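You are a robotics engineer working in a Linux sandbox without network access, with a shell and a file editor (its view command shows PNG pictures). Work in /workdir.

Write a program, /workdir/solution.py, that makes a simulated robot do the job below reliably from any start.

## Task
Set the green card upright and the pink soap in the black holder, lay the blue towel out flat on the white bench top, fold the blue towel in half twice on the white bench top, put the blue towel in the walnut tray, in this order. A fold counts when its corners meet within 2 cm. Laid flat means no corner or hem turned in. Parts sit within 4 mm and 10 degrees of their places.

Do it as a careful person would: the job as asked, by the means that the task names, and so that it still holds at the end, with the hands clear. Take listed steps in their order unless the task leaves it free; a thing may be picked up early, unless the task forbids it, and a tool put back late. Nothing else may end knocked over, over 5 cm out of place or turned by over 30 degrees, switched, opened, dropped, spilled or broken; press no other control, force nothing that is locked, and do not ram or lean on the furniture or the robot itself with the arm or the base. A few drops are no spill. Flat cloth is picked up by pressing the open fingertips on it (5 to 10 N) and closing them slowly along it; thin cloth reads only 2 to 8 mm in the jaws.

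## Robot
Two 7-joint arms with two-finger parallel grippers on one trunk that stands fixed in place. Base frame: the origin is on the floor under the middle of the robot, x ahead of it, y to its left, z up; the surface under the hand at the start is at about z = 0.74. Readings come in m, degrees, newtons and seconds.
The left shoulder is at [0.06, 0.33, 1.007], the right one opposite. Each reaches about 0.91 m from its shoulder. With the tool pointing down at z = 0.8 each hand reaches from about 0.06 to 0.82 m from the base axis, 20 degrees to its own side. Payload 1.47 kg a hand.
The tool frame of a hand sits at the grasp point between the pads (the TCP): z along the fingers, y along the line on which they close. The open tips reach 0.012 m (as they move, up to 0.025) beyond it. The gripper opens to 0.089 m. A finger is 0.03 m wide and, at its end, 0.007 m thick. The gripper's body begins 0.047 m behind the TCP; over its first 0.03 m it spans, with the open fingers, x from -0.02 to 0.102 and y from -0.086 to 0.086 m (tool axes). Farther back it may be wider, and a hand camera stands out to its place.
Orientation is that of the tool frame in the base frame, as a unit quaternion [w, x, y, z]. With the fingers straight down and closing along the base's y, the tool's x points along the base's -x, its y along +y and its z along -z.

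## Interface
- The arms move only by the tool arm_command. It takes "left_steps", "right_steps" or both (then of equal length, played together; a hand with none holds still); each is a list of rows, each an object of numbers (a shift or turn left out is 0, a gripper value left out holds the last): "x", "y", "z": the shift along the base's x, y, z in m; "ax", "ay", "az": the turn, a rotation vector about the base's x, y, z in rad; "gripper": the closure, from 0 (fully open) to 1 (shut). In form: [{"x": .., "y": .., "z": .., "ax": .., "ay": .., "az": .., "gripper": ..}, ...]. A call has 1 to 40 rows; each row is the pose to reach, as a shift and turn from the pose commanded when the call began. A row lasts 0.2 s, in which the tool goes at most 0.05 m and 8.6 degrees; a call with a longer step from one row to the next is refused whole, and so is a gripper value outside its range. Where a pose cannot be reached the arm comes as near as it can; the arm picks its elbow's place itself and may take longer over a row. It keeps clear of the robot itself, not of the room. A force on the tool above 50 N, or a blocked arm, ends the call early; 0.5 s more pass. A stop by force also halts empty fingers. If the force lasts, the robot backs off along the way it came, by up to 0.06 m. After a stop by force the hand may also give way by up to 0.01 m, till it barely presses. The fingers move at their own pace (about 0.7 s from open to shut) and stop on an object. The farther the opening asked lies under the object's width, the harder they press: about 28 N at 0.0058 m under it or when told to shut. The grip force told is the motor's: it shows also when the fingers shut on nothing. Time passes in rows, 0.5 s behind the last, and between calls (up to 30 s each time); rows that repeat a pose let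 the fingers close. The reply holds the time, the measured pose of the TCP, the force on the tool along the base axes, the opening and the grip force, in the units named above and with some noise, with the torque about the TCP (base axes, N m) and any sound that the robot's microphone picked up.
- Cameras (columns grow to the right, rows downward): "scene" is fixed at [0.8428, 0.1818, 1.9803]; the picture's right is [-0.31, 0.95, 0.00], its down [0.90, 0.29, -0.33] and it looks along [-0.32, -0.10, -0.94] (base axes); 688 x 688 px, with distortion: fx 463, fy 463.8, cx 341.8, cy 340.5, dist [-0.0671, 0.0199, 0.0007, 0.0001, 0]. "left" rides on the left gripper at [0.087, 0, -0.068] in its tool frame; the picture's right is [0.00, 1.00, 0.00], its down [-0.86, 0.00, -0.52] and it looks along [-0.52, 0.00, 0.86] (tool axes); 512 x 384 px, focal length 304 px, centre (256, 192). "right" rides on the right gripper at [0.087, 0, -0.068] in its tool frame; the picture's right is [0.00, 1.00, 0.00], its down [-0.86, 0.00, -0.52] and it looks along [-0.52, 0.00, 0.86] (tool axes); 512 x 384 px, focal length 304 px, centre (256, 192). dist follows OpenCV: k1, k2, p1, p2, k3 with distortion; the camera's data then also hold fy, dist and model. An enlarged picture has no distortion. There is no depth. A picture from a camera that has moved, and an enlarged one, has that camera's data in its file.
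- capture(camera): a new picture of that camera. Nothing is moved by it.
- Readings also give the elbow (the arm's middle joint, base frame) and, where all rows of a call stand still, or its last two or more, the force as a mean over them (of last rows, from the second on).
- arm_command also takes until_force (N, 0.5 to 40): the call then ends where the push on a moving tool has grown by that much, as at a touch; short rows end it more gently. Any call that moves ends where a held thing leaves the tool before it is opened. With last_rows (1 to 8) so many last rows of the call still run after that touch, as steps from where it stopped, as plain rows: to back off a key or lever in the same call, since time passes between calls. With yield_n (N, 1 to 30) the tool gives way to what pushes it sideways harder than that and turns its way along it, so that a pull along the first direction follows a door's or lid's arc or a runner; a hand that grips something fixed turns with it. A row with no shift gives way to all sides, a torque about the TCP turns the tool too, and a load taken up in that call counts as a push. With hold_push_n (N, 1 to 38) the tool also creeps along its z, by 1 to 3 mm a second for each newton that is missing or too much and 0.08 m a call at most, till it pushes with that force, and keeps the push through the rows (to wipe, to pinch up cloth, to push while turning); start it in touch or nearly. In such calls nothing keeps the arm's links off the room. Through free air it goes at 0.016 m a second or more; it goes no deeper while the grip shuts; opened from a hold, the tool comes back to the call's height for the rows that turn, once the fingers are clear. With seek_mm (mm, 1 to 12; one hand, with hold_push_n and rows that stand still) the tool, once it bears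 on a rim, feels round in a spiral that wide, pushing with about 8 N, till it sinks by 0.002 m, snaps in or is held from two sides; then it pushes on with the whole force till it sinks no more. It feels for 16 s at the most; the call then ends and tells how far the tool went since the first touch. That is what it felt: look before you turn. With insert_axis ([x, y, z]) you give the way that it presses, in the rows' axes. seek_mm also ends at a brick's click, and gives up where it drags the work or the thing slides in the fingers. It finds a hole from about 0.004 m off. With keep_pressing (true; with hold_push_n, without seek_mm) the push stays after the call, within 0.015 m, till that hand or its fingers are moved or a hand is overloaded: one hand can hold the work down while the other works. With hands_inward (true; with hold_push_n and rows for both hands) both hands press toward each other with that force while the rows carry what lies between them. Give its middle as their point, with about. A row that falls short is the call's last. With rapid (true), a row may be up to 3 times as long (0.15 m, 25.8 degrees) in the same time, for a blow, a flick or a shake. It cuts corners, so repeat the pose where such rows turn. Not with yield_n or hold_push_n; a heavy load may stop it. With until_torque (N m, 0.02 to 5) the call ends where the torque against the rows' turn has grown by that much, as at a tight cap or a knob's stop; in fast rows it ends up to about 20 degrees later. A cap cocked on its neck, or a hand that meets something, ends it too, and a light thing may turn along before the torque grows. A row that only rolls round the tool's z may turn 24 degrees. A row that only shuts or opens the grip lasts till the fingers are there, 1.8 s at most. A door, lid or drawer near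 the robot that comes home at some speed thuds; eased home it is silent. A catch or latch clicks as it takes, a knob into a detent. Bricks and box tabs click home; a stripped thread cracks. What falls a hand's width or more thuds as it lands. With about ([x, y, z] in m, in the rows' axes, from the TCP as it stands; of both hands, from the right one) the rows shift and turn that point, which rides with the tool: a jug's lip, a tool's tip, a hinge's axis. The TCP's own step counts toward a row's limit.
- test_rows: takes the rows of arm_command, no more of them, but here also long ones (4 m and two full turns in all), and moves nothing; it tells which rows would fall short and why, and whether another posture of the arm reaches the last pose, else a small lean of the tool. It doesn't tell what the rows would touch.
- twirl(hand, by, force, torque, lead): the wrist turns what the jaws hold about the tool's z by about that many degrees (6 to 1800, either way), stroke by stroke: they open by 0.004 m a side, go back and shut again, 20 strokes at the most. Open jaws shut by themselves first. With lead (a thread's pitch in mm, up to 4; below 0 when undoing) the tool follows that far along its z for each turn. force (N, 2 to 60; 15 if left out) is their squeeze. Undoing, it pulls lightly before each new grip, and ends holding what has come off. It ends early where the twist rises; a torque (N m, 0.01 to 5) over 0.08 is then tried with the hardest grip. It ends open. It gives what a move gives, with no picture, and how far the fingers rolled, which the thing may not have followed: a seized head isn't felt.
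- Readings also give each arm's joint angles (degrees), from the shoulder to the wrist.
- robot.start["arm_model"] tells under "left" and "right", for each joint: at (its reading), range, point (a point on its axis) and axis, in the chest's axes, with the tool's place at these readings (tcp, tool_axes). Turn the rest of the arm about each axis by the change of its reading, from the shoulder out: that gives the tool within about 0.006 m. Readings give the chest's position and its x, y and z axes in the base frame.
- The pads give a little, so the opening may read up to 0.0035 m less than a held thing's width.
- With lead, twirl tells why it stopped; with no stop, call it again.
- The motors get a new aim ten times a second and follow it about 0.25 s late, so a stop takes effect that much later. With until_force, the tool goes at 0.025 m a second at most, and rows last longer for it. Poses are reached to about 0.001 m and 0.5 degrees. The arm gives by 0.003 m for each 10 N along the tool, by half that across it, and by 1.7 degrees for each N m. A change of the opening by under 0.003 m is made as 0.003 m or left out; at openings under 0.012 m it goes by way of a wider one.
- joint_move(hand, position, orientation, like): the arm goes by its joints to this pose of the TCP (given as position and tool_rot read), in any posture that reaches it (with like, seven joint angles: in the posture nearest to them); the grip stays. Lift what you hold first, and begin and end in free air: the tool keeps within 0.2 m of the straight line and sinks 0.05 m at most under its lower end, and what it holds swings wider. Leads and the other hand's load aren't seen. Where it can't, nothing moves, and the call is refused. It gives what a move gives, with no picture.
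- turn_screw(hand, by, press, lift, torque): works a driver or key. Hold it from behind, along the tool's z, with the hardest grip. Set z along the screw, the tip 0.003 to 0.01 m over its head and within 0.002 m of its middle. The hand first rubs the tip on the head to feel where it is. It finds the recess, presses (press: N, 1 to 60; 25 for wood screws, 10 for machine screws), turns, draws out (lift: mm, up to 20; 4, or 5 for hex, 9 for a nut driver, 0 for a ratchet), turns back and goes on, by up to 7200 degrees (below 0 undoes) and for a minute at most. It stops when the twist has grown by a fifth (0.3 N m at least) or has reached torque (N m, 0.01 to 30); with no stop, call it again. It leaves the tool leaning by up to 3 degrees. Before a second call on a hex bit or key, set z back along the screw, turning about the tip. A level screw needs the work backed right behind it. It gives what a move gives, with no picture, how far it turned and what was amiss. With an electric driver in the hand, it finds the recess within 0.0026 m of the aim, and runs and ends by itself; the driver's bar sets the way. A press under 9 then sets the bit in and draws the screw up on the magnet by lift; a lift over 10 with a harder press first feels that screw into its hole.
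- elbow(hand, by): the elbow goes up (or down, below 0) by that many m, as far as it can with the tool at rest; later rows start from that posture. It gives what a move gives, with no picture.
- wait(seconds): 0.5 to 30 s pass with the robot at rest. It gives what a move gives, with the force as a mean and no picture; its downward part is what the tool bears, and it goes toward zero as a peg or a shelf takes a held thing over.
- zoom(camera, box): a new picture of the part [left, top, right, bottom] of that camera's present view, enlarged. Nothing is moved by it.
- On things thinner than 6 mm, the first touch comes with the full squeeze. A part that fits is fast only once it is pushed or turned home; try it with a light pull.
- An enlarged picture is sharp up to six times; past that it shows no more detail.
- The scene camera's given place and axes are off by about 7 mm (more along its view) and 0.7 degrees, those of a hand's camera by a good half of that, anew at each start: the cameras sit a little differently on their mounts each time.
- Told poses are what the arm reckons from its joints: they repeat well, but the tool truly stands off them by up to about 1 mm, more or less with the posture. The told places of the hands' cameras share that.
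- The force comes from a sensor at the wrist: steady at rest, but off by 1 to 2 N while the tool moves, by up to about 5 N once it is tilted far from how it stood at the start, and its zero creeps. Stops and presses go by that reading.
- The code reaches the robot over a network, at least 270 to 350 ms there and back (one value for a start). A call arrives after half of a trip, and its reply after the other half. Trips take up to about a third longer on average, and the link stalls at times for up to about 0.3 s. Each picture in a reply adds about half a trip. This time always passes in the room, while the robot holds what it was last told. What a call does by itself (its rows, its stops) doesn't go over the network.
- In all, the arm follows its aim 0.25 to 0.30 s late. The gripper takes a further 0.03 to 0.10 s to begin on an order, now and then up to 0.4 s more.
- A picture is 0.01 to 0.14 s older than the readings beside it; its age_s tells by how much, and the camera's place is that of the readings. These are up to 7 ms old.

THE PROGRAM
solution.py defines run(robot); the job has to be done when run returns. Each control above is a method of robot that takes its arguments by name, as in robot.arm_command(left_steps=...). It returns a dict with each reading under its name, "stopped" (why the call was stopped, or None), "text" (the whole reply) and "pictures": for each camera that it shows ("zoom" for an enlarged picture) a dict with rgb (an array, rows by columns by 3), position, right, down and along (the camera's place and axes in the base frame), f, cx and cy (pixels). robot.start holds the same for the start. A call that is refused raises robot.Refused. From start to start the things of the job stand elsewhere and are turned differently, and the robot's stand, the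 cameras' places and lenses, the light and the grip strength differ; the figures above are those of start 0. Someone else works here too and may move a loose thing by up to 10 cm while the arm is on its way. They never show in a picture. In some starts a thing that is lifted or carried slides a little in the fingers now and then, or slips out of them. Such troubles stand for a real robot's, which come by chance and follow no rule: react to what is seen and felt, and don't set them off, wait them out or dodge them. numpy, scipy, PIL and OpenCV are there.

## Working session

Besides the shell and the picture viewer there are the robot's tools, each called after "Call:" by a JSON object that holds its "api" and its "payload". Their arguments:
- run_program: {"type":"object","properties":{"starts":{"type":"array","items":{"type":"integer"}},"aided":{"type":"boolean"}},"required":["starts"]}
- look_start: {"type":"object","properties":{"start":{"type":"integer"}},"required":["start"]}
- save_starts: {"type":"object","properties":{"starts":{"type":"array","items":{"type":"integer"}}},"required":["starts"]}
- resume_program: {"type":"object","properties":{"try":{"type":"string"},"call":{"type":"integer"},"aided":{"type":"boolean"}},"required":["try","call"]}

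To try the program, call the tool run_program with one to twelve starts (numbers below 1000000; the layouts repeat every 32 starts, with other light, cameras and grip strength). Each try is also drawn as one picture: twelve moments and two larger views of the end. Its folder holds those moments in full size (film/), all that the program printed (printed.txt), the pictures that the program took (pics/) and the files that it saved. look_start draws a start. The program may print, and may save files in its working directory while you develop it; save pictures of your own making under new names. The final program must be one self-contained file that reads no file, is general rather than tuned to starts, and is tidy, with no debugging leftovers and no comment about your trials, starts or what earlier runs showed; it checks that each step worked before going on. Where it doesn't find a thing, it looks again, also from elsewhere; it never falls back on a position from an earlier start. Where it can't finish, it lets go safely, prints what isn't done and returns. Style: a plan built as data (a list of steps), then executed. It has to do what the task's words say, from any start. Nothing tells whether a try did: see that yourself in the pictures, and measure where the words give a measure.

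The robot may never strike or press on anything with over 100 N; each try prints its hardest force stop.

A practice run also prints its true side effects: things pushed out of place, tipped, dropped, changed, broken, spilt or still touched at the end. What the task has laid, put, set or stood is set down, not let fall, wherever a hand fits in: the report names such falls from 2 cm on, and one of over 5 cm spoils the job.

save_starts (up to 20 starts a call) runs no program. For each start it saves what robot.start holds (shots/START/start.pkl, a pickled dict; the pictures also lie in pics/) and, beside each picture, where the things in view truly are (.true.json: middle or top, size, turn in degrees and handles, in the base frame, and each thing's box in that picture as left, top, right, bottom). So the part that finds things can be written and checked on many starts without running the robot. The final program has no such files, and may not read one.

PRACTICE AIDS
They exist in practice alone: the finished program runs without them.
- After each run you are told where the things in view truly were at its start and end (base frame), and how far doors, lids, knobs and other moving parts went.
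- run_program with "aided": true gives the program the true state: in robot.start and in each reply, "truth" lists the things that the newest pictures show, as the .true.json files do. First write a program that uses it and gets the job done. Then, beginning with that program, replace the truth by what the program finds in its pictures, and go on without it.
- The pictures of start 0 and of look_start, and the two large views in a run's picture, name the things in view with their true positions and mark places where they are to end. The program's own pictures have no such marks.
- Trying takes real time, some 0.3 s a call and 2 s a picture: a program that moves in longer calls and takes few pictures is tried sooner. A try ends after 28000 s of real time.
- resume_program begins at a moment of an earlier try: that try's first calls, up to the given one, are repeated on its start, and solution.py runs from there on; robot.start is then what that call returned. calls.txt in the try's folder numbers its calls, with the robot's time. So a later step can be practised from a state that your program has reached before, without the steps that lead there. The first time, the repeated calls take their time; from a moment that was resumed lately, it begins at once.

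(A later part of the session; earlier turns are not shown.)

```bash
cd /workdir; cat src/e_outline.py src/f_station.py; cat dev.py; cat lg.sh
```

```text
# ---------------------------------------------------------------- the towel's silhouette

LENGTH, WIDTH = 0.44, 0.295


class Corner:
    """A corner of a silhouette, with the straight edges that leave it."""

    def __init__(self, tip, edges, lengths=(0.1, 0.1), blunt=0.0):
        self.tip, self.edges = np.array(tip, float), np.array(edges, float)
        self.lengths, self.blunt, self.covered = np.array(lengths), blunt, 0.0
        self.inward = unit(self.edges.sum(0))
        self.angle = math.degrees(math.acos(np.clip(self.edges[0] @ self.edges[1], -1.0, 1.0)))

    def moved(self, shift):
        return Corner(self.tip + shift, self.edges)

    @property
    def doubt(self):
        """Near 0 for a free corner of the cloth itself; above 2 for what is more likely made by a fold."""
        return (((self.angle - 90) / 11) ** 2 + (max(self.blunt - 0.002, 0) / 0.002) ** 2
                + np.sum(np.maximum(0.045 - self.lengths, 0) / 0.012) + self.covered)


class Outline:
    """The silhouette of the blue cloth, seen from above."""

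    STEP = 0.002

    def __init__(self, view, centre, half, z=TOP + 0.005):
        self.grid = grid = Grid(np.asarray(centre)[:2] - half, np.asarray(centre)[:2] + half, max(0.001, half / 280))
        blue, seen = grid.from_above(view, z, blueness(view))
        self.seen = seen & (grid.from_above(view, z, view.clear)[0] > 0)
        self.light = np.log(grid.from_above(view, z, view.colour[..., 2])[0] + 1.0)
        labels, count = ndimage.label(ndimage.binary_opening((cv2.GaussianBlur(blue, (0, 0), 0.7) > 0.5) & seen))
        sizes = np.bincount(labels.ravel(), minlength=2)[1:]
        self.mask = ndimage.binary_fill_holes(labels == np.argmax(sizes) + 1)
        self.area = self.mask.sum() * grid.cell ** 2
        self.points = grid.places(self.mask)[::7]
        self.border = self.trace() if self.area > 4e-4 else np.zeros((0, 2))

    def trace(self):
        contour = max(cv2.findContours(self.mask.astype(np.uint8), cv2.RETR_EXTERNAL, cv2.CHAIN_APPROX_NONE)[0], key=len)
        line = self.grid.place(contour[::1 if cv2.contourArea(contour, True) > 0 else -1, 0])
        line = ndimage.gaussian_filter1d(line, 1.0, axis=0, mode="wrap")
        run = np.r_[0.0, np.cumsum(np.linalg.norm(np.diff(line, axis=0), axis=1))]
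        return np.column_stack([np.interp(np.arange(0.0, run[-1], self.STEP), run, part) for part in line.T])

    @cached_property
    def known(self):
        """Which points of the border are the cloth's edge, and not that of something in front."""
        clear = ndimage.binary_erosion(self.seen, iterations=4).astype(np.float32)
        return self.grid.read(clear, self.border, order=0) > 0.5

    def edge(self, index, sense):
        """The straight stretch of border that leaves a point: a point on it, its direction and its length."""
        order = (index + sense * np.arange(2, min(250, len(self.border) // 2))) % len(self.border)
        points, count = self.border[order], 5
        while count < len(points) and self.known[order[count]]:
            chord = points[count] - points[0]
            if np.abs((points[:count] - points[0]) @ across(unit(chord))).max() > 0.0008 + 0.03 * np.linalg.norm(chord):
                break
            count += 1
        near = points[:min(max(count - 2, 4), 22)]
        way = np.linalg.svd(near - near.mean(0))[2][0]
        return near.mean(0), way * np.sign(way @ (near[-1] - near[0])), (count + 1) * self.STEP

    def sheet(self, yaw):
        """The silhouette's four extreme corners, near left, near right, far right and far left as seen along `yaw`."""
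        way = direction(yaw + wrap(cv2.minAreaRect(self.border.astype(np.float32))[2] - yaw, 90))
        tips = [self.border[np.argmax(self.border @ (x * way + y * across(way)))] for x, y in ((-1, 1), (-1, -1), (1, -1), (1, 1))]
        return [Corner(tip, (unit(tips[i - 3] - tip), unit(tips[i - 1] - tip))) for i, tip in enumerate(tips)]

    def steepness(self, blur):
        """By what share the brightness changes in a millimetre; it is high where one layer ends on another."""
        return ndimage.gaussian_gradient_magnitude(self.light, blur / self.grid.cell) * 0.001 / self.grid.cell

    def layers(self, inward):
        """At the open corner of a pile: the tip of the top layer, and the tips that stand out furthest."""
        reach = round(0.055 / self.grid.cell)
        cells = np.dstack(np.mgrid[-reach:reach + 1, -reach:reach + 1][::-1])
        depth = np.linalg.norm(cells, axis=2)
        wedge = ((cells @ inward >= 0.8 * depth) & (depth <= reach)).astype(np.float32)
        steep = self.steepness(0.0008)
        labels = ndimage.label(~self.mask | (steep > max(0.035, 4 * np.median(steep[self.mask]))), np.ones((3, 3)))[0]
        rough = ((labels > 0) & (np.bincount(labels.ravel())[labels] > 12)).astype(np.float32)
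        smooth = self.grid.places(self.mask & (cv2.filter2D(rough, -1, wedge, borderType=cv2.BORDER_CONSTANT) < 3.5))
        if not len(smooth):
            raise Trouble("the top layer of the towel is not smooth")
        outer = [self.border[np.argmin(self.border @ direction(angle_of(inward) + swing))] for swing in (-25, 0, 25)]
        return smooth[np.argmin(smooth @ inward)], np.array(outer)

    @cached_property
    def corners(self):
        """The outward corners, the likeliest to be the cloth's own first."""
        if len(self.border) < 40:
            return []
        before, after = self.border - np.roll(self.border, 5, 0), np.roll(self.border, -5, 0) - self.border
        bend = np.degrees(np.arctan2(before[:, 0] * after[:, 1] - before[:, 1] * after[:, 0], np.sum(before * after, 1)))
        inner = ndimage.binary_erosion(self.mask, iterations=round(0.006 / self.grid.cell))
        places, steep = self.grid.places(inner), self.steepness(0.0015)[inner]
        found = []
        for index in np.flatnonzero((bend > 40) & (bend == ndimage.maximum_filter1d(bend, 11, mode="wrap"))):
            if not self.known[(index + np.arange(-5, 6)) % len(bend)].all():
                continue
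            (a, first, reach), (b, second, other_reach) = self.edge(index, 1), self.edge(index, -1)
            if abs(first @ second) > 0.87:
                continue
            tip = a + first * np.linalg.solve(np.column_stack([first, -second]), b - a)[0]
            corner = Corner(tip, (first, second), (reach, other_reach), np.linalg.norm(self.border - tip, axis=1).min())
            near = np.linalg.norm(places - tip, axis=1) < 0.048
            corner.covered = min(3.0, 30 * np.mean(steep[near] > 0.03)) if near.any() else 3.0
            found.append(corner)
        return sorted(found, key=lambda corner: corner.doubt)


# ---------------------------------------------------------------- the workplace

class Station:
    """The robot at the bench, with what it knows of the things there."""

    LEVELS = {HOLDER: TOP, CARD: TOP + 0.008, SOAP: TOP, TRAY: TOP}

    def __init__(self, robot):
        self.rig = Rig(robot)
        self.eyes = Eyes(self.rig, robot.start["pictures"])
        self.bench = Bench(self.eyes.whole["scene"])
        self.things, self.held, self.pinching, self.gauged = {}, {}, {}, set()
        self.last_view = self.sighted = None
        self.clutter = self.heap = np.zeros((0, 2))

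    def rest(self, hand, back=0.0):
        """A pose that leaves the view free and keeps off the walls."""
        side = 1 if hand == "left" else -1
        y = float(np.clip(0.52 * side, self.bench.low[1] - 0.1, self.bench.high[1] - 0.02))
        position = np.array([0.30 - back if abs(y) > 0.48 else 0.34 - back / 2, y, 1.0 + back])
        busy = hand in self.held or hand in self.pinching
        return Pose(position, self.rig.chain[hand].azimuth(position), opening=None if busy else 0.04)

    def park(self, hands=HANDS, back=0.0):
        goals = {h: self.rest(h, back) for h in hands if self.rig.miss(h, self.rest(h, back)) > 0.4}
        if goals:
            self.rig.move({h: self.rig.route(h, goal, TOP + 0.14)[::2] for h, goal in goals.items()})
        for hand, goal in goals.items():
            if self.rig.miss(hand, goal) > 0.4 or abs(self.rig.joints(hand)[2]) > 25 and goal.opening:
                self.rig.unwind(hand, goal)

    def prepare(self):
        """Parks the arms, looks the bench over and gauges the hand cameras."""
        for hand in HANDS:
            self.rig.unwind(hand, self.rest(hand))
        view = self.eyes.look("scene")
        self.bench = Bench(view)
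        self.eyes.balance("scene", view, self.level_points(self.bench.low, self.bench.high))
        self.survey()
        for hand in sorted(set(HANDS) - self.gauged):
            self.gauge(hand)

    def ready(self):
        return len(self.gauged) == len(HANDS)

    @staticmethod
    def level_points(low, high, count=30):
        return np.array([(x, y, TOP) for x, y in product(*np.linspace(low, high, count).T)])

    def survey(self):
        """Finds the things, the towel and whatever else stands on the bench, with the scene camera."""
        self.park()
        found, clutter, heap = {}, [], []
        for start in (0.0, 0.58):
            low = self.bench.low + [0.0, start]
            view = self.eyes.look("scene", self.level_points(low, low + [0.62, 0.81], 2))
            for shape in set(self.LEVELS) - {load for load, _ in self.held.values()}:
                frame = shape.find(view, self.level(shape), self.bench)
                if frame and (shape not in found or view.inside(view.project(shape.corners(frame))).all()):
                    found[shape] = frame
            grid = Grid(low, low + [0.69, 0.81], 0.006)
            cloth = grid.from_above(view, TOP + 0.01, blueness(view))[0] > 0.5
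            cloth = ndimage.binary_opening(cloth, iterations=3)
            odd = np.maximum(darkness(view), np.hypot(view.red, view.blue) / 0.3).astype(np.float32)
            odd = (grid.from_above(view, TOP + 0.02, odd)[0] > 0.5) & ~ndimage.binary_dilation(cloth, iterations=3)
            clutter.append(grid.places(ndimage.binary_opening(ndimage.binary_closing(odd))))
            heap.append(grid.places(cloth))
        log('  survey', {s.name[-4:]: (f.origin[:2] * 1000).round().astype(int).tolist() for s, f in found.items()})  # DEV
        self.things.update(found)
        self.clutter, self.heap = np.vstack(clutter), np.vstack(heap)
        if self.sighted and HOLDER in found:
            self.align(found[HOLDER], self.sighted)
        self.sighted = None
        self.clutter = self.clutter[self.bench.margin(self.clutter) > 0.03]
        for shape in set(self.things) - {CARD}:
            local = self.things[shape].inward(np.insert(self.clutter, 2, TOP, axis=1))[:, :2]
            self.clutter = self.clutter[np.any(np.abs(local) > shape.size[:2] / 2 + 0.022, axis=1)]

    def align(self, seen, measured):
        """Shifts the scene camera, and all that it told, so that it agrees with a hand camera."""
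        shift = at_height(measured.origin - seen.origin, 0.0)
        if np.linalg.norm(self.eyes.offset["scene"] + shift) < 0.05:
            self.eyes.offset["scene"] = self.eyes.offset["scene"] + shift
            self.things = {shape: Frame(frame.origin + shift, frame.axes) for shape, frame in self.things.items()}
            self.bench.low, self.clutter, self.heap = (xy + shift[:2] for xy in (self.bench.low, self.clutter, self.heap))

    def obstacles(self, but=()):
        """Points on everything hard that stands on the bench."""
        points = [shape.points(frame) for shape, frame in self.things.items() if shape not in but]
        return np.vstack(points + [np.insert(self.clutter, 2, TOP + z, axis=1) for z in (0.02, 0.07)])

    def free_spots(self, hand, room, but=()):
        """Places in easy reach with that much bare bench around them, the nearest to the hand first."""
        spots = self.level_points(self.bench.low, self.bench.high, 60)[:, :2]
        taken = np.vstack([self.obstacles(but)[:, :2], self.heap])
        space = np.minimum(KDTree(taken).query(spots)[0], self.bench.margin(spots))
        if TRAY in self.things:
            space[np.linalg.norm(spots - self.things[TRAY].origin[:2], axis=1) < 0.15] = 0.0
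        reach = np.linalg.norm(spots - self.rig.chain[hand].shoulder[:2], axis=1)
        cost = 20 * np.maximum(room - space, 0) + 20 * np.maximum(np.abs(reach - 0.48) - 0.21, 0)
        return spots[np.argsort(cost + np.linalg.norm(spots - self.rig.position(hand)[:2], axis=1))]

    def gauge(self, hand):
        for attempt, spot in enumerate(self.free_spots(hand, 0.11)[:120:30]):
            heading = self.rig.chain[hand].azimuth(spot) + 40 * attempt
            pose = Pose(at_height(spot + 0.02 * direction(heading), TOP + 0.035), heading, opening=MAX_OPENING)
            self.rig.travel({hand: self.rig.leaning(hand, pose)})
            view = self.eyes.look(hand)
            if self.eyes.gauge(hand, view):
                self.eyes.balance(hand, view, self.level_points(spot - 0.05, spot + 0.05))
                self.gauged.add(hand)
                return self.park([hand])
        raise Trouble(f"the {hand} camera does not see its fingertips")

    def level(self, shape):
        """The height on which a thing stands."""
        seats = {CARD: Holder.SLOT, SOAP: Holder.RECESS}
        if shape in seats and shape in self.things and HOLDER in self.things:
            if np.all(np.abs(self.things[HOLDER].inward(self.things[shape].origin)[:2]) < HOLDER.size[:2] / 2):
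                return TOP + seats[shape][2]
        return self.LEVELS[shape]

    def sight(self, hand, shape):
        """Looks for a thing with a hand's camera, first closely and then widely."""
        last = self.things.get(shape)
        for part in [shape.corners(last, 0.03), None] if last else [None]:
            view = self.last_view = self.eyes.look(hand, part)
            if hand in self.held:
                load, grip = self.held[hand]
                view.hide(load.corners(self.rig.tool(hand) @ grip, 0.002))
            frame = shape.find(view, self.level(shape), self.bench, last)
            if frame:
                return frame
        return None

    def search(self, shape):
        """Looks for a thing again: with the arms further back, then from above with each hand."""
        others = dict(self.things)
        others.pop(shape, None)
        for back in (0.0, 0.1):
            self.park(back=back)
            for low in self.level_points(self.bench.low, self.bench.low + [0.2, 0.9], 2)[:, :2].tolist() + [None]:
                part = None if low is None else self.level_points(low, np.add(low, 0.5), 2)
                frame = shape.find(self.eyes.look("scene", part), self.LEVELS[shape], self.bench)
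                if frame:
                    self.things = {**others, shape: frame}
                    return
        self.things = others
        for y in np.linspace(self.bench.high[1] - 0.25, self.bench.low[1] + 0.25, 5):
            hand = "left" if y > 0 else "right"
< truncated lines 269-408 >
...])[:,:2]
    E=Q-np.roll(Q,1,0); a=np.degrees(np.angle(np.sum(np.linalg.norm(E,axis=1)*np.exp(4j*np.arctan2(E[:,1],E[:,0]))))/4); a=ref+wrap(a-ref,90)
    o=(C-C.mean(0))@rot2(a)*1000
    log('  offs',o.round(0).astype(int).tolist(),'ang',round(a),'spread',spread(C),'open',t['lies_open'],'top',t['top_z'],'centre',t['centre']); return o
def apinch(rig,P,d,op,w,F,n=8):
    Q={h:rig.pose(h) for h in P}; D={h:at_height(d[h] if isinstance(d,dict) else d,0) for h in P}
    rig.play({h:[q]*6+[q.but(opening=op-(op-w)*s,shift=D[h]*(op-w)*s/2) for s in np.linspace(0,1,n+1)[1:]]+[q.but(opening=0,shift=D[h]*(op-w)/2)] for h,q in Q.items()},hold_push_n=F); show(rig,'pinched')
def fit(rig,h,p): return p.but(lean=autolean(rig,h,p.position),opening=p.opening)
def home(rig,hands=HANDS):
    for h in hands:
        s=1 if h=='left' else -1
        P=Pose([0.30,0.52*s,1.0],38*s); q=rig.chain[h].solve(P.tcp,P.axes)
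        x,y,z,w=Rotation.from_matrix(P.axes).as_quat()
        try: rig.call('joint_move',hand=h,position=P.tcp.tolist(),orientation=[w,x,y,z],like=np.degrees(q).tolist())
        except rig.robot.Refused as e: log('refused',e)
        log('home',h,rig.state['clock'],rig.joints(h),rig.state['stopped'])

import pickle, traceback
_call=Rig.call
def _counted(self,control,**a):
    r=_call(self,control,**a); self.n=getattr(self,'n',0)+1
    if control=='arm_command' and ('short' in r['text'] or 'not reach' in r['text']): log('   TEXT',self.n,r['text'][:300].replace('\n',' '))
    return r
Rig.call=_counted
SHAPES={s.name:s for s in (HOLDER,CARD,SOAP,TRAY)}
def checkpoint(st,tag='',extra=None):
    n=st.rig.n; log(f'[{st.rig.state["clock"]:.0f} rt{time.time()-T0:.0f}] CK {n} {tag}')
    pickle.dump(dict(n=n,pics=st.pics,mount={h:(f.origin,f.axes) for h,f in st.eyes.mount.items()},cast=st.eyes.cast,offset=st.eyes.offset,low=st.bench.low,
        things={s.name:(f.origin,f.axes) for s,f in st.things.items()},held={h:(s.name,g.origin,g.axes) for h,(s,g) in st.held.items()},clutter=st.clutter,heap=st.heap,extra=extra,clock=st.rig.state['clock'],tcp=st.rig.tool('left').origin),open(f'ck_{n}.pkl','wb'))
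def station(robot):
    if robot.start['clock']<0.01:
        st=_Station(robot); st.pics=robot.start['pictures']; st.extra=None; return st,True
    for f in sorted(glob.glob('/workdir/runs/*/ck_*.pkl'),reverse=True):
        if f.split('/')[3].split('_start')[1].split('_')[0]!=os.getcwd().split('_start')[1].split('_')[0]: continue
        d=pickle.load(open(f,'rb'))
        if (CK in f if CK else -0.6<robot.start['clock']-d['clock']<7 and np.linalg.norm(d['tcp']-robot.start['left_position'])<0.003): break
    else: raise Exception('no checkpoint %s'%robot.start['clock'])
    log('resumed',f)
    robot.start['pictures']=d['pics']; st=_Station(robot); st.gauged=set(HANDS); st.pics=d['pics']; st.rig.n=d['n']
    st.eyes.mount={h:Frame(*v) for h,v in d['mount'].items()}; st.eyes.cast=d['cast']; st.eyes.offset=d['offset']; st.bench.low=d['low']
    st.things={SHAPES[n]:Frame(*v) for n,v in d['things'].items()}; st.held={h:(SHAPES[n],Frame(o,a)) for h,(n,o,a) in d['held'].items()}
    st.clutter=d['clutter']; st.heap=d['heap']; st.extra=d['extra']; return st,False
def load(run,n,cam=None):
    f=glob.glob(f'/workdir/runs/{run}/pics/{n:03d}_*.json'); f=[x for x in f if 'true' not in x][0]; p=json.load(open(f)); p['rgb']=cv2.imread(f[:-5]+'.png')[...,::-1]
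    v=View(p); ck=sorted(glob.glob(f'/workdir/runs/{run}/ck_*.pkl')) or sorted(glob.glob(f'/workdir/runs/*_start{run.split("start")[1]}/ck_*.pkl'))
    if ck:
        d=pickle.load(open(ck[-1],'rb')); cam=cam or ('scene' if v.position[2]>1.6 else 'left'); v.cast=d['cast'][cam]
        v.position=v.position+(d['offset'][cam] if cam=='scene' else (v.axes@d['mount'][cam][1].T)@d['offset'][cam])
        v.bench=Bench.__new__(Bench); v.bench.low=d['low']
    return v
def dev_parts(F,hand,part,holder):
    T={t['name']:t for t in F.rig.state.get('truth') or []}; tool=F.rig.tool(hand); g=F.station.held[hand][1]
    if part.shape.name in T and HOLDER.name in T:
        log('   err(tool axes) held',((tool@g).outward(UP*part.shape.size[2]/2)-T[part.shape.name]['centre'])@tool.axes*1000,'holder',(holder.origin+UP*0.015-T[HOLDER.name]['centre'])@tool.axes*1000)
def dev_draw(v,O,C=None,size=400,z=TOP+0.005):
    im=np.ascontiguousarray(O.grid.from_above(v,z)[0][...,::-1]); im=np.clip(im*(200/max(np.percentile(im,90),60)),0,255).astype(np.uint8); im[~O.seen]//=2
    k=size/im.shape[0]; im=cv2.resize(im,None,fx=k,fy=k,interpolation=cv2.INTER_AREA)
    P=lambda p: tuple(np.round(O.grid.index(p)*k).astype(int).tolist())
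    for c in O.corners[:5]:
        if c.doubt>7: continue
        col=(0,200,0) if c.doubt<2 else (0,165,255)
        for e,l in zip(c.edges,c.lengths): cv2.line(im,P(c.tip),P(c.tip+e*min(l,0.08)),col,1,cv2.LINE_AA)
        cv2.putText(im,'%.1f'%c.doubt,tuple(np.add(P(c.tip),-c.inward*16+[-12,4]).astype(int).tolist()),0,0.45,(0,0,255),1,cv2.LINE_AA)
    if C is not None:
        for i,c in enumerate(C): cv2.putText(im,str(i),tuple(np.add(P(c),(-4,4)).tolist()),0,0.4,(0,255,255),1,cv2.LINE_AA)
    return im
def dev_truth(c):
    t=truth(c.rig,'blue towel'); return (np.array(t['own_corners']),t['lies_open']) if t and 'own_corners' in t else (None,None)
def dev_outline(c,view,O):
    C,op=dev_truth(c); n=c.rig.n
    cv2.imwrite(f'o_{n:03d}.png',dev_draw(view,O,C))
    log(f'[{c.rig.state["clock"]:.0f} rt{time.time()-T0:.0f}] look {n} area {O.area/LENGTH/WIDTH:.2f} open {op}',*['| %.1f %s'%(k.doubt,'' if C is None else '#%d d%.0f'%(np.linalg.norm(C[:,:2]-k.tip,axis=1).argmin(),1000*np.linalg.norm(C[:,:2]-k.tip,axis=1).min())) for k in O.corners[:4] if k.doubt<6])
def dev_corner(c,hand,view,O,corner,near):
    C,op=dev_truth(c); n=c.rig.n
    cv2.imwrite(f'c_{n:03d}.png',dev_draw(view,O,C,250))
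    if not near: return log('  close',n,hand,'none')
    k=near[0]; log('  close',n,hand,'doubt %.1f moved'%k.doubt,((k.tip-corner.tip)*1000).round(),'' if C is None else '#%d d%.1f'%(np.linalg.norm(C[:,:2]-k.tip,axis=1).argmin(),1000*np.linalg.norm(C[:,:2]-k.tip,axis=1).min()))
def dev_fold(F,tag):
    if tag=='down': F.rig.call('capture',camera=max(F.cloth.holding,key=lambda h:F.rig.position(h)[0]))
    t=truth(F.rig,'blue towel')
    if not t or 'own_corners' not in t: return
    C=np.array(t['own_corners']); R=rot2(F.cloth.yaw); Z=((C[:,2]-TOP)*1000).round().astype(int).tolist(); C=C[:,:2]
    if spread(C)>0.15:
        out=[]
        for a,b in((0,3),(1,2)):
            lo,hi=(a,b) if Z[a]<Z[b] else (b,a); out.append((((C[lo]@R)[1]),((C[hi]-C[lo])@R*1000).round().astype(int).tolist()))
        log(f'[{F.rig.state["clock"]:.0f} rt{time.time()-T0:.0f}]',tag,'top-base L,R',[o[1] for o in sorted(out,reverse=True)],'z',Z,'open',t['lies_open'])
    else:
        o=np.array(getattr(F,'order',np.argsort(Z))); log(f'[{F.rig.state["clock"]:.0f} rt{time.time()-T0:.0f}]',tag,'layers',((C[o]-C[o[0]])@R*1000).round().astype(int).tolist(),'z',np.array(Z)[o].tolist(),'#',o.tolist(),'SPREAD %.1f'%(spread(C)*1000),'open',t['lies_open'],'top',t['top_z'])
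def dev_sheet(F,z,tag):
    K=F.sheet(z); T=np.array([k.tip for k in K]); log('  sides',(np.linalg.norm(T-np.roll(T,-1,0),axis=1)*1000).round(),'yaw %.0f'%F.yaw,T.mean(0).round(3)); dev_fold(F,tag)
X=dict(sweep=0.021,op=0.05,F=8,inset=0.017,tilt=14,end=0,short=0.063,z=0.06,comb=None,nearer=0.005,ahead=0.02,peak=0.35,speed=0.16,first=[np.linspace(0.1, 0.7, 6)],legs=((0.8,0.9,1.0),(1.0,)),top=0.08,tgap=0.008,tF=10,ttilt=14,zc=0.09,lc=14,th=0.015,more=0,path=[(0.15,0.09,14),(0.07,0.09,14),(0,0.03,14)])
def vary(V):
    v=V[variant()%len(V)]; X.update(v); log(v)
def dev_side(F,hand='right'):
    rig=F.rig; t=truth(rig,'blue towel'); C=np.array(t['own_corners']).mean(0); way=direction(F.cloth.yaw)
    rig.travel({hand:Pose(at_height(C[:2]-across(way)*0.05+way*0.0,TOP+0.07),F.cloth.yaw,opening=0.089)})
    rig.call('capture',camera=hand); rig.rise([hand],TOP+0.14)

_Station=Station
def Station(robot): return station(robot)[0]
BEGIN=None; CK=None
def dev_begin(st,c):
    e=st.extra
    if isinstance(e,dict): c.centre,c.yaw=e['centre'],e['yaw']
    return BEGIN if BEGIN is not None else e['index'] if isinstance(e,dict) else 0
STOP_AT=None; MAXT=1500; MAXBACK=1; _seen=[]
def dev_step(st,c,index,step):
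    checkpoint(st,'STEP %d %s'%(index,step.words[:34]),dict(index=index,centre=c.centre,yaw=c.yaw))
    _seen.append(index); back=sum(b<a for a,b in zip(_seen,_seen[1:]))
    if index==STOP_AT or back>MAXBACK or st.rig.state['clock']-st.rig.robot.start['clock']>MAXT: log('STOPPED'); raise Stop()
_run=run
def run(robot):
    try: _run(robot)
    except Stop: pass
def dev_dump(F,tag,view,**k):
    d={a:getattr(view,a) for a in ('rgb','position','axes','focal','centre','dist','size','clear','cast')}
    pickle.dump(dict(view=d,truth=truth(F.rig,'blue towel'),yaw=F.cloth.yaw,**k),open(f'd_{F.rig.n:03d}_{tag}.pkl','wb'))
def dev_after(F,bases):
    if not truth(F.rig,'blue towel'): return
    for h,b in bases.items():
        if h==max(HANDS,key=lambda h:F.rig.position(h)[0]): dev_dump(F,h,F.eyes.look(h,F.station.level_points(b.tip-0.07,b.tip+0.07,2)),base=b.tip,edges=b.edges)
def dev_measure(F,tips):
    t=truth(F.rig,'blue towel')
    if not t: return
    if t['lies_open']>0.7: return log('  TRUE open',t['lies_open'],'top',t['top_z'])
    dev_fold(F,'TRUE')
def dev_end(st,c,left):
    log(f'[{st.rig.state["clock"]:.0f} rt{time.time()-T0:.0f}] END',[s.words for s in left])
def lay(rig,tag,order=None):
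    t=truth(rig,'blue towel'); C=np.array(t['own_corners']); o=np.array(order if order is not None else np.argsort(C[:,2]))
    log(f'[{rig.state["clock"]:.0f} rt{time.time()-T0:.0f}]',tag,'base',(C[o[0],:2]*1000).round(1).tolist(),'rel',((C[o]-C[o[0]])[1:,:2]*1000).round().astype(int).tolist(),'z',((C[o,2]-TOP)*1000).round().astype(int).tolist(),'SPREAD %.1f'%(spread(C)*1000),'top',t['top_z'])
    return C[o]
class Stop(BaseException): pass
def dev_over(F,bases):
    rig=F.rig
    if not truth(rig,'blue towel'): return
    rig.call('capture',camera=max(HANDS,key=lambda h:rig.position(h)[0]))
    C=np.array(truth(rig,'blue towel')['own_corners']); R=rot2(F.cloth.yaw); o=np.argsort(C[:,2]); far=max(HANDS,key=lambda h:rig.position(h)[0])
    if spread(C)<0.15:
        log('  OVER rel',((C[o]-C[o[0]])[1:,:2]@R*1000).round().astype(int).tolist(),'z',((C[o,2]-TOP)*1000).round().astype(int).tolist(),'hands',[((rig.position(h)-C[o[0]])[:2]@R*1000).round().astype(int).tolist() for h in (far,other(far))],'seen',((bases[far].tip-C[o[0],:2])@R*1000).round().tolist(),'base',(C[o[0],:2]*1000).round().tolist(),[rig.opening(h) for h in (far,other(far))])
def fold2_only(robot):
    st,_=station(robot); c=Cloth(st); dev_begin(st,c); F=Folder(c); F.second_fold(); lay(st.rig,'LANDED'); return F
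def dev_film(F):
    if X.get('film'): F.rig.call('capture',camera=max(HANDS,key=lambda h:F.rig.position(h)[0]))
def dev_release(F,starts):
    rig=F.rig
    if not X.get('rel'): return
    P={h:rig.pose(h) for h in HANDS}; way=at_height(unit(sum(P[h].position-starts[h].position for h in HANDS)[:2]),0)
    rig.play({h:[p.but(way*f+UP*u,opening=o) for f,u,o in X['rel']] for h,p in P.items()}); F.cloth.holding.clear(); rig.rise(HANDS,TOP+0.14)
def quick2(robot):
    st,_=station(robot); c=Cloth(st); dev_begin(st,c); F=Folder(c); F.second_fold(); lay(st.rig,'LANDED'); return F
def nudge(rig,h,C,d,F,op,tilt,inx=0.025,gap=0.004,n=4):
    # left finger's inner face `gap` beyond the top layer's edge
    P=Pose(at_height(C[3,:2]+(-inx,gap-op/2),TOP+0.026),0,(0,-tilt),opening=op)
    rig.travel({h:P},TOP+0.06)
    rig.play({h:[P]*3+[P.but((0,d*s/2,0),opening=op-d*s) for s in np.linspace(0,1,n+1)[1:]]+[P.but((0,d/2,0))]},hold_push_n=F); show(rig,'nudged')
    rig.call('capture',camera=h); lay(rig,'held',[3,0,1,2])
    rig.rise([h],TOP+0.09,0.08); rig.call('capture',camera=h); return lay(rig,f'F{F} d{d} op{op} tilt{tilt}',[3,0,1,2])
def worm(rig,h,C,d,F,op,inx=0.025,inset=0.012,n=5):
    P=Pose(at_height(C[3,:2]+(-inx,-inset-op/2),TOP+0.018),0,opening=op)
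    rig.travel({h:P},TOP+0.06); S=np.linspace(0,1,n+1)[1:]
    rig.play({h:[P]*4+[P.but((0,d*s/2,0),opening=op-d*s) for s in S]+[P.but((0,d/2+d*s/2,0),opening=op-d+d*s) for s in S]+[P.but((0,d,0))]},hold_push_n=F); show(rig,'wormed')
    rig.call('capture',camera=h); lay(rig,'held',[3,0,1,2])
    rig.rise([h],TOP+0.09,0.08); rig.call('capture',camera=h); return lay(rig,f'worm F{F} d{d} op{op}',[3,0,1,2])
def tug(rig,h,C,d,F,op,inx=0.022,inset=0.01,z=0.04,n=4):
    P=Pose(at_height(C[3,:2]+(-inx,-inset-op/2),TOP+0.018),0,opening=op)
    rig.travel({h:P},TOP+0.06); S=np.linspace(0,1,n+1)[1:]
    rig.play({h:[P]*4+[P.but(opening=op-op*s) for s in S]},hold_push_n=F); show(rig,'pinched')
    rig.go({h:[P.but(z=TOP+z),P.but((0,d,0),z=TOP+z),P.but((0,d,0),z=TOP+0.028)]},0.05)
    rig.call('capture',camera=h); lay(rig,'held',[3,0,1,2])
    Q=rig.pose(h); rig.play({h:[Q.but((0,op*s/2,0),opening=0.008+op*s) for s in S]})
    rig.rise([h],TOP+0.09,0.08); rig.call('capture',camera=h); return lay(rig,f'tug F{F} d{d} op{op}',[3,0,1,2])
def dev_layers(c,camera,view,corner,z,top,outer):
    t=truth(c.rig,'blue towel'); R=rot2(c.yaw); P=np.vstack([top,outer]); est=((outer-top)@R*1000).round().astype(int).tolist()
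    d={a:getattr(view,a) for a in ('rgb','position','axes','focal','centre','dist','size','clear','cast')}
    pickle.dump(dict(view=d,truth=t,yaw=c.yaw,base=corner.tip,inward=corner.inward,z=z),open(f'l_{c.rig.n:03d}_{camera}.pkl','wb'))
    if not t or 'own_corners' not in t: return log('  layers',c.rig.n,camera,'est',est,'%.1f'%(spread(P)*1000))
    C=np.array(t['own_corners']); C=C[np.linalg.norm(C[:,:2]-corner.tip,axis=1)<0.1]; C=C[np.argsort(C[:,2])]
    if len(C): log('  layers',c.rig.n,camera,'est',est,'%.1f'%(spread(P)*1000),'| true',((C[1:,:2]-C[0,:2])@R*1000).round().astype(int).tolist(),'SPREAD %.1f'%(spread(C)*1000),'top err',((top-C[-1,:2])@R*1000).round().astype(int).tolist())
def held_id(c,hand):
    C,_=dev_truth(c); return int(np.linalg.norm(C-c.rig.position(hand),axis=1).argmin())
def dev_trail(c,O,tag):
    C,op=dev_truth(c)
    if C is None: return
    h,=c.holding; a=held_id(c,h); p=c.rig.position(h)[:2]; out=[]
    for name,i in (('D',a^1),('B',3-a),('C',a^2)):
        near=[k for k in O.corners if np.linalg.norm(k.tip-C[i,:2])<0.018]
        out.append('%s r%.2f z%2.0f in%3.0f %s'%(name,np.linalg.norm(C[i,:2]-p),(C[i,2]-TOP)*1000,1000*np.linalg.norm(O.border-C[i,:2],axis=1).min(),'dbt%4.1f'%near[0].doubt if near else '  -    '))
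    log('  TRAIL',c.rig.n,tag,h[0],'#%d'%a,'open %.2f'%op,'q3 %.0f'%c.rig.joints(h)[2],' | '.join(out))
#!/bin/bash
# lg.sh RUN [starts]
r=$1; shift
for d in runs/${r}_start*; do s=${d##*start}; if [ $# -gt 0 ] && ! [[ " $* " == *" $s "* ]]; then continue; fi; echo "== $s"; grep -v -E '^(in hand|   err|lowered|true up)' $d/log.txt | sed -E 's/F=\[[^]]*\] //g; s/ +/ /g; s/; the commanded.*one//' | cut -c1-${W:-170}; done
```

```bash
cd /workdir; sed -n 150,192p src/f_station.py; sed -n 1,45p dev.py | cut -c1-220; echo ------; cat solution.py; cat ed.py
```

```text
        self.things = others
        for y in np.linspace(self.bench.high[1] - 0.25, self.bench.low[1] + 0.25, 5):
            hand = "left" if y > 0 else "right"
            self.park([other(hand)])
            pose = Pose((self.bench.low[0] + 0.1, y, 1.05), 180.0 if y > 0 else -180.0)
            pose = pose.but(heading=self.rig.chain[hand].azimuth(pose.position) + 160 * np.sign(y))
            self.rig.move({hand: self.rig.route(hand, self.rig.leaning(hand, pose), 1.0)})
            frame = self.sight(hand, shape)
            if frame:
                self.things[shape] = frame
                return
        raise Trouble(f"the {shape.name} is not to be seen")

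    def look_again(self, shape):
        """Follows a thing that may have been moved."""
        last = self.where(shape)
        view = self.eyes.look("scene", shape.corners(last, 0.11))
        self.things[shape] = shape.find(view, self.level(shape), self.bench, last) or last
        log('  again', shape.name, ((self.things[shape].origin - last.origin) * 1000).round(), self.things[shape] is last)  # DEV

    def where(self, shape):
        if shape not in self.things:
            self.search(shape)
        return self.things[shape]

    def home_in(self, hand, shape, hover):
        """Hovers over a thing till the hand's camera finds it where it was expected."""
        for _ in range(6):
            expected = self.where(shape)
            self.park([other(hand)])
            self.rig.travel({hand: hover(expected)}, TOP + 0.15)
            frame = self.sight(hand, shape)
            if not frame:
                del self.things[shape]
                continue
            if not self.eyes.offset["scene"].any():
                self.align(expected, frame)
            self.things[shape] = frame
            self.sighted = frame if shape is HOLDER else None
            swing = abs(wrap(frame.yaw - expected.yaw, shape.period))
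            if np.linalg.norm(frame.origin - expected.origin) < 0.008 and swing < 4:
                return frame
        raise Trouble(f"the {shape.name} does not stay in view")
import glob, os, time, json
for _f in sorted(glob.glob('/workdir/src/*.py')):
    exec(compile(open(_f).read(), _f, 'exec'), globals())
np.set_printoptions(precision=4, suppress=True, linewidth=200)
def truth(r, name):
    st = r.state if hasattr(r,'state') else r
    for t in st.get('truth') or []:
        if t['name']==name: return t
def proj(p, X):
    v=np.asarray(X)-p['position']; return np.array([p['cx']+p['f']*(v@p['right'])/(v@p['along']), p['cy']+p['f']*(v@p['down'])/(v@p['along'])])
def szoom(rig, X, half=0.25):
    p=rig.robot.start['pictures']['scene'] if 'scene' in rig.robot.start['pictures'] else None
    if p is None:
        p=rig.call('capture',camera='scene')['pictures']['scene']; rig.robot.start['pictures']['scene']=p
    u,w=proj(p,X); s=half*p['f']/((np.asarray(X)-p['position'])@p['along'])
    return rig.call('zoom',camera='scene',box=[int(max(u-s,0)),int(max(w-s,0)),int(min(u+s,688)),int(min(w+s,688))])
def log(*a):
    print(*a,file=open('log.txt','a'))
def show(rig, tag):
    s=rig.state
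    log(f"[{s['clock']:.1f} rt{time.time()-T0:.0f}] {tag} {(s.get('stopped') or '')[:70]}", *[f"{h[0]}: p={rig.position(h).round(3)} F={rig.force(h)} o={rig.opening(h)}" for h in HANDS])
T0=time.time()

def xpinch(rig, poses, force=6, opening=0.04, n=2):
    rig.move({h:[p.but(z=max(p.position[2]+0.05,0.83),opening=opening),p] for h,p in poses.items()})
    P={h:p.but(z=0.748) for h,p in poses.items()}
    rig.move({h:[p] for h,p in P.items()},speed=0.1)
    P={h:rig.pose(h) for h in poses}
    rig.play({h:[p]*3+[p.but(opening=o) for o in np.linspace(opening,0,n+1)[1:]] for h,p in P.items()},hold_push_n=force); show(rig,'pinched')
def near_heading(rig,h,pos,hd):
    az=rig.chain[h].azimuth(pos); return az+wrap(hd-az,180)
def park(rig):
    rig.move({'left':[Pose([0.25,0.55,1.0],45,opening=0.04)],'right':[Pose([0.25,-0.55,1.0],-45,opening=0.04)]})
def tc(rig):
    t=truth(rig,'blue towel'); C=np.array(t['own_corners']); log('  corners',C.tolist(),'open',t['lies_open'],'top',t['top_z'],'edges',np.linalg.norm(C-np.roll(C,-1,0),axis=1).round(3)); return C
def variant():
    n=int(open('/workdir/variant').read()); open('/workdir/variant','w').write(str(n+1)); log('variant',n); return n
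def look(rig,half=0.3):
    c=truth(rig,'blue towel')['centre']; szoom(rig,c,half); return tc(rig)
def aside(rig,hands=HANDS):
    rig.move({h:[Pose([0.30,0.42*(1 if h=='left' else -1),0.95],rig.pose(h).heading,opening=0.04)] for h in hands})

def autolean(rig,h,p):
    d=np.asarray(p)-rig.chain[h].shoulder; r=np.linalg.norm(d[:2])
    for l in np.radians(np.arange(0,62,2)):
------
exec(open('/workdir/dev.py').read())
def run(robot):
    st=_Station(robot); st.pics=robot.start['pictures']; st.prepare(); c=Cloth(st); S=Spreader(c); S.choose_site(); checkpoint(st,'ready')
    sites={h:S.trail_site(h)[1] for h in HANDS}
    for rnd in range(3):
        try:
            if not c.holding:
                for _ in range(3):
                    O=c.look()
                    if S.take_first(O): break
                    S.haul(O)
            h,=c.holding; site=sites[h]
            c.rig.call('capture',camera='scene'); C,_=dev_truth(c); a=held_id(c,h); hem=direction(c.rig.pose(h).heading-c.holding[h])
            log('GRIP',h,a,'off',((C[a]-c.rig.position(h))*1000).round(),'opening',c.rig.opening(h))
            for k,roll in enumerate((-120,-30,60,140,-75)):
                c.park(); c.raise_grips()
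                style=(k+rnd)%2
                stops=[(0.21,0.55),(0.2,0.5),(-0.2,0.08),(-0.25,0.04)] if style==0 else [(0.21,0.55),(0.2,0.48),(0.1,0.3),(-0.05,0.06),(-0.25,0.03)]
                hd=c.rig.chain[h].azimuth(site.origin)+roll
                P=[c.passable(h,Pose(site.outward((x,0,z)),hd)) for x,z in stops]
                if k: P=[c.rig.leaning(h,c.rig.pose(h).but(position=site.outward((-0.02,0,0.42))))]+P
                c.rig.go({h:P},0.22); c.check_grips(); c.centre=site.origin[:2]
                O=c.look(); dev_trail(c,O,'style%d hem%4.0f'%(style,wrap(hd-c.holding[h]-site.yaw)))
            g=other(h); p=c.rig.position(h)[:2]
            opts=[(S.cost(g,k,e)+k.doubt,i,j) for i,k in enumerate(O.corners) for j,e in enumerate(k.edges) if np.linalg.norm(k.tip-p)>0.16]
            cost,i,j=min(opts,default=(99,0,0))
            if cost<15:
                S.take({g:O.corners[i]},{g:O.corners[i].edges[j]}); c.let_go([h])
            else: c.put_down()
        except Trouble as t:
            log('TROUBLE',t); c.let_go(c.empty_hands())
            if len(c.holding)==2: c.let_go([h])
    c.put_down()
def sub(f,*pairs):
    f='/workdir/src/'+f if '/' not in f else f
    s=open(f).read()
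    for a,b in zip(pairs[::2],pairs[1::2]):
        assert s.count(a)==1,(f,a,s.count(a))
        s=s.replace(a,b)
    open(f,'w').write(s)
```

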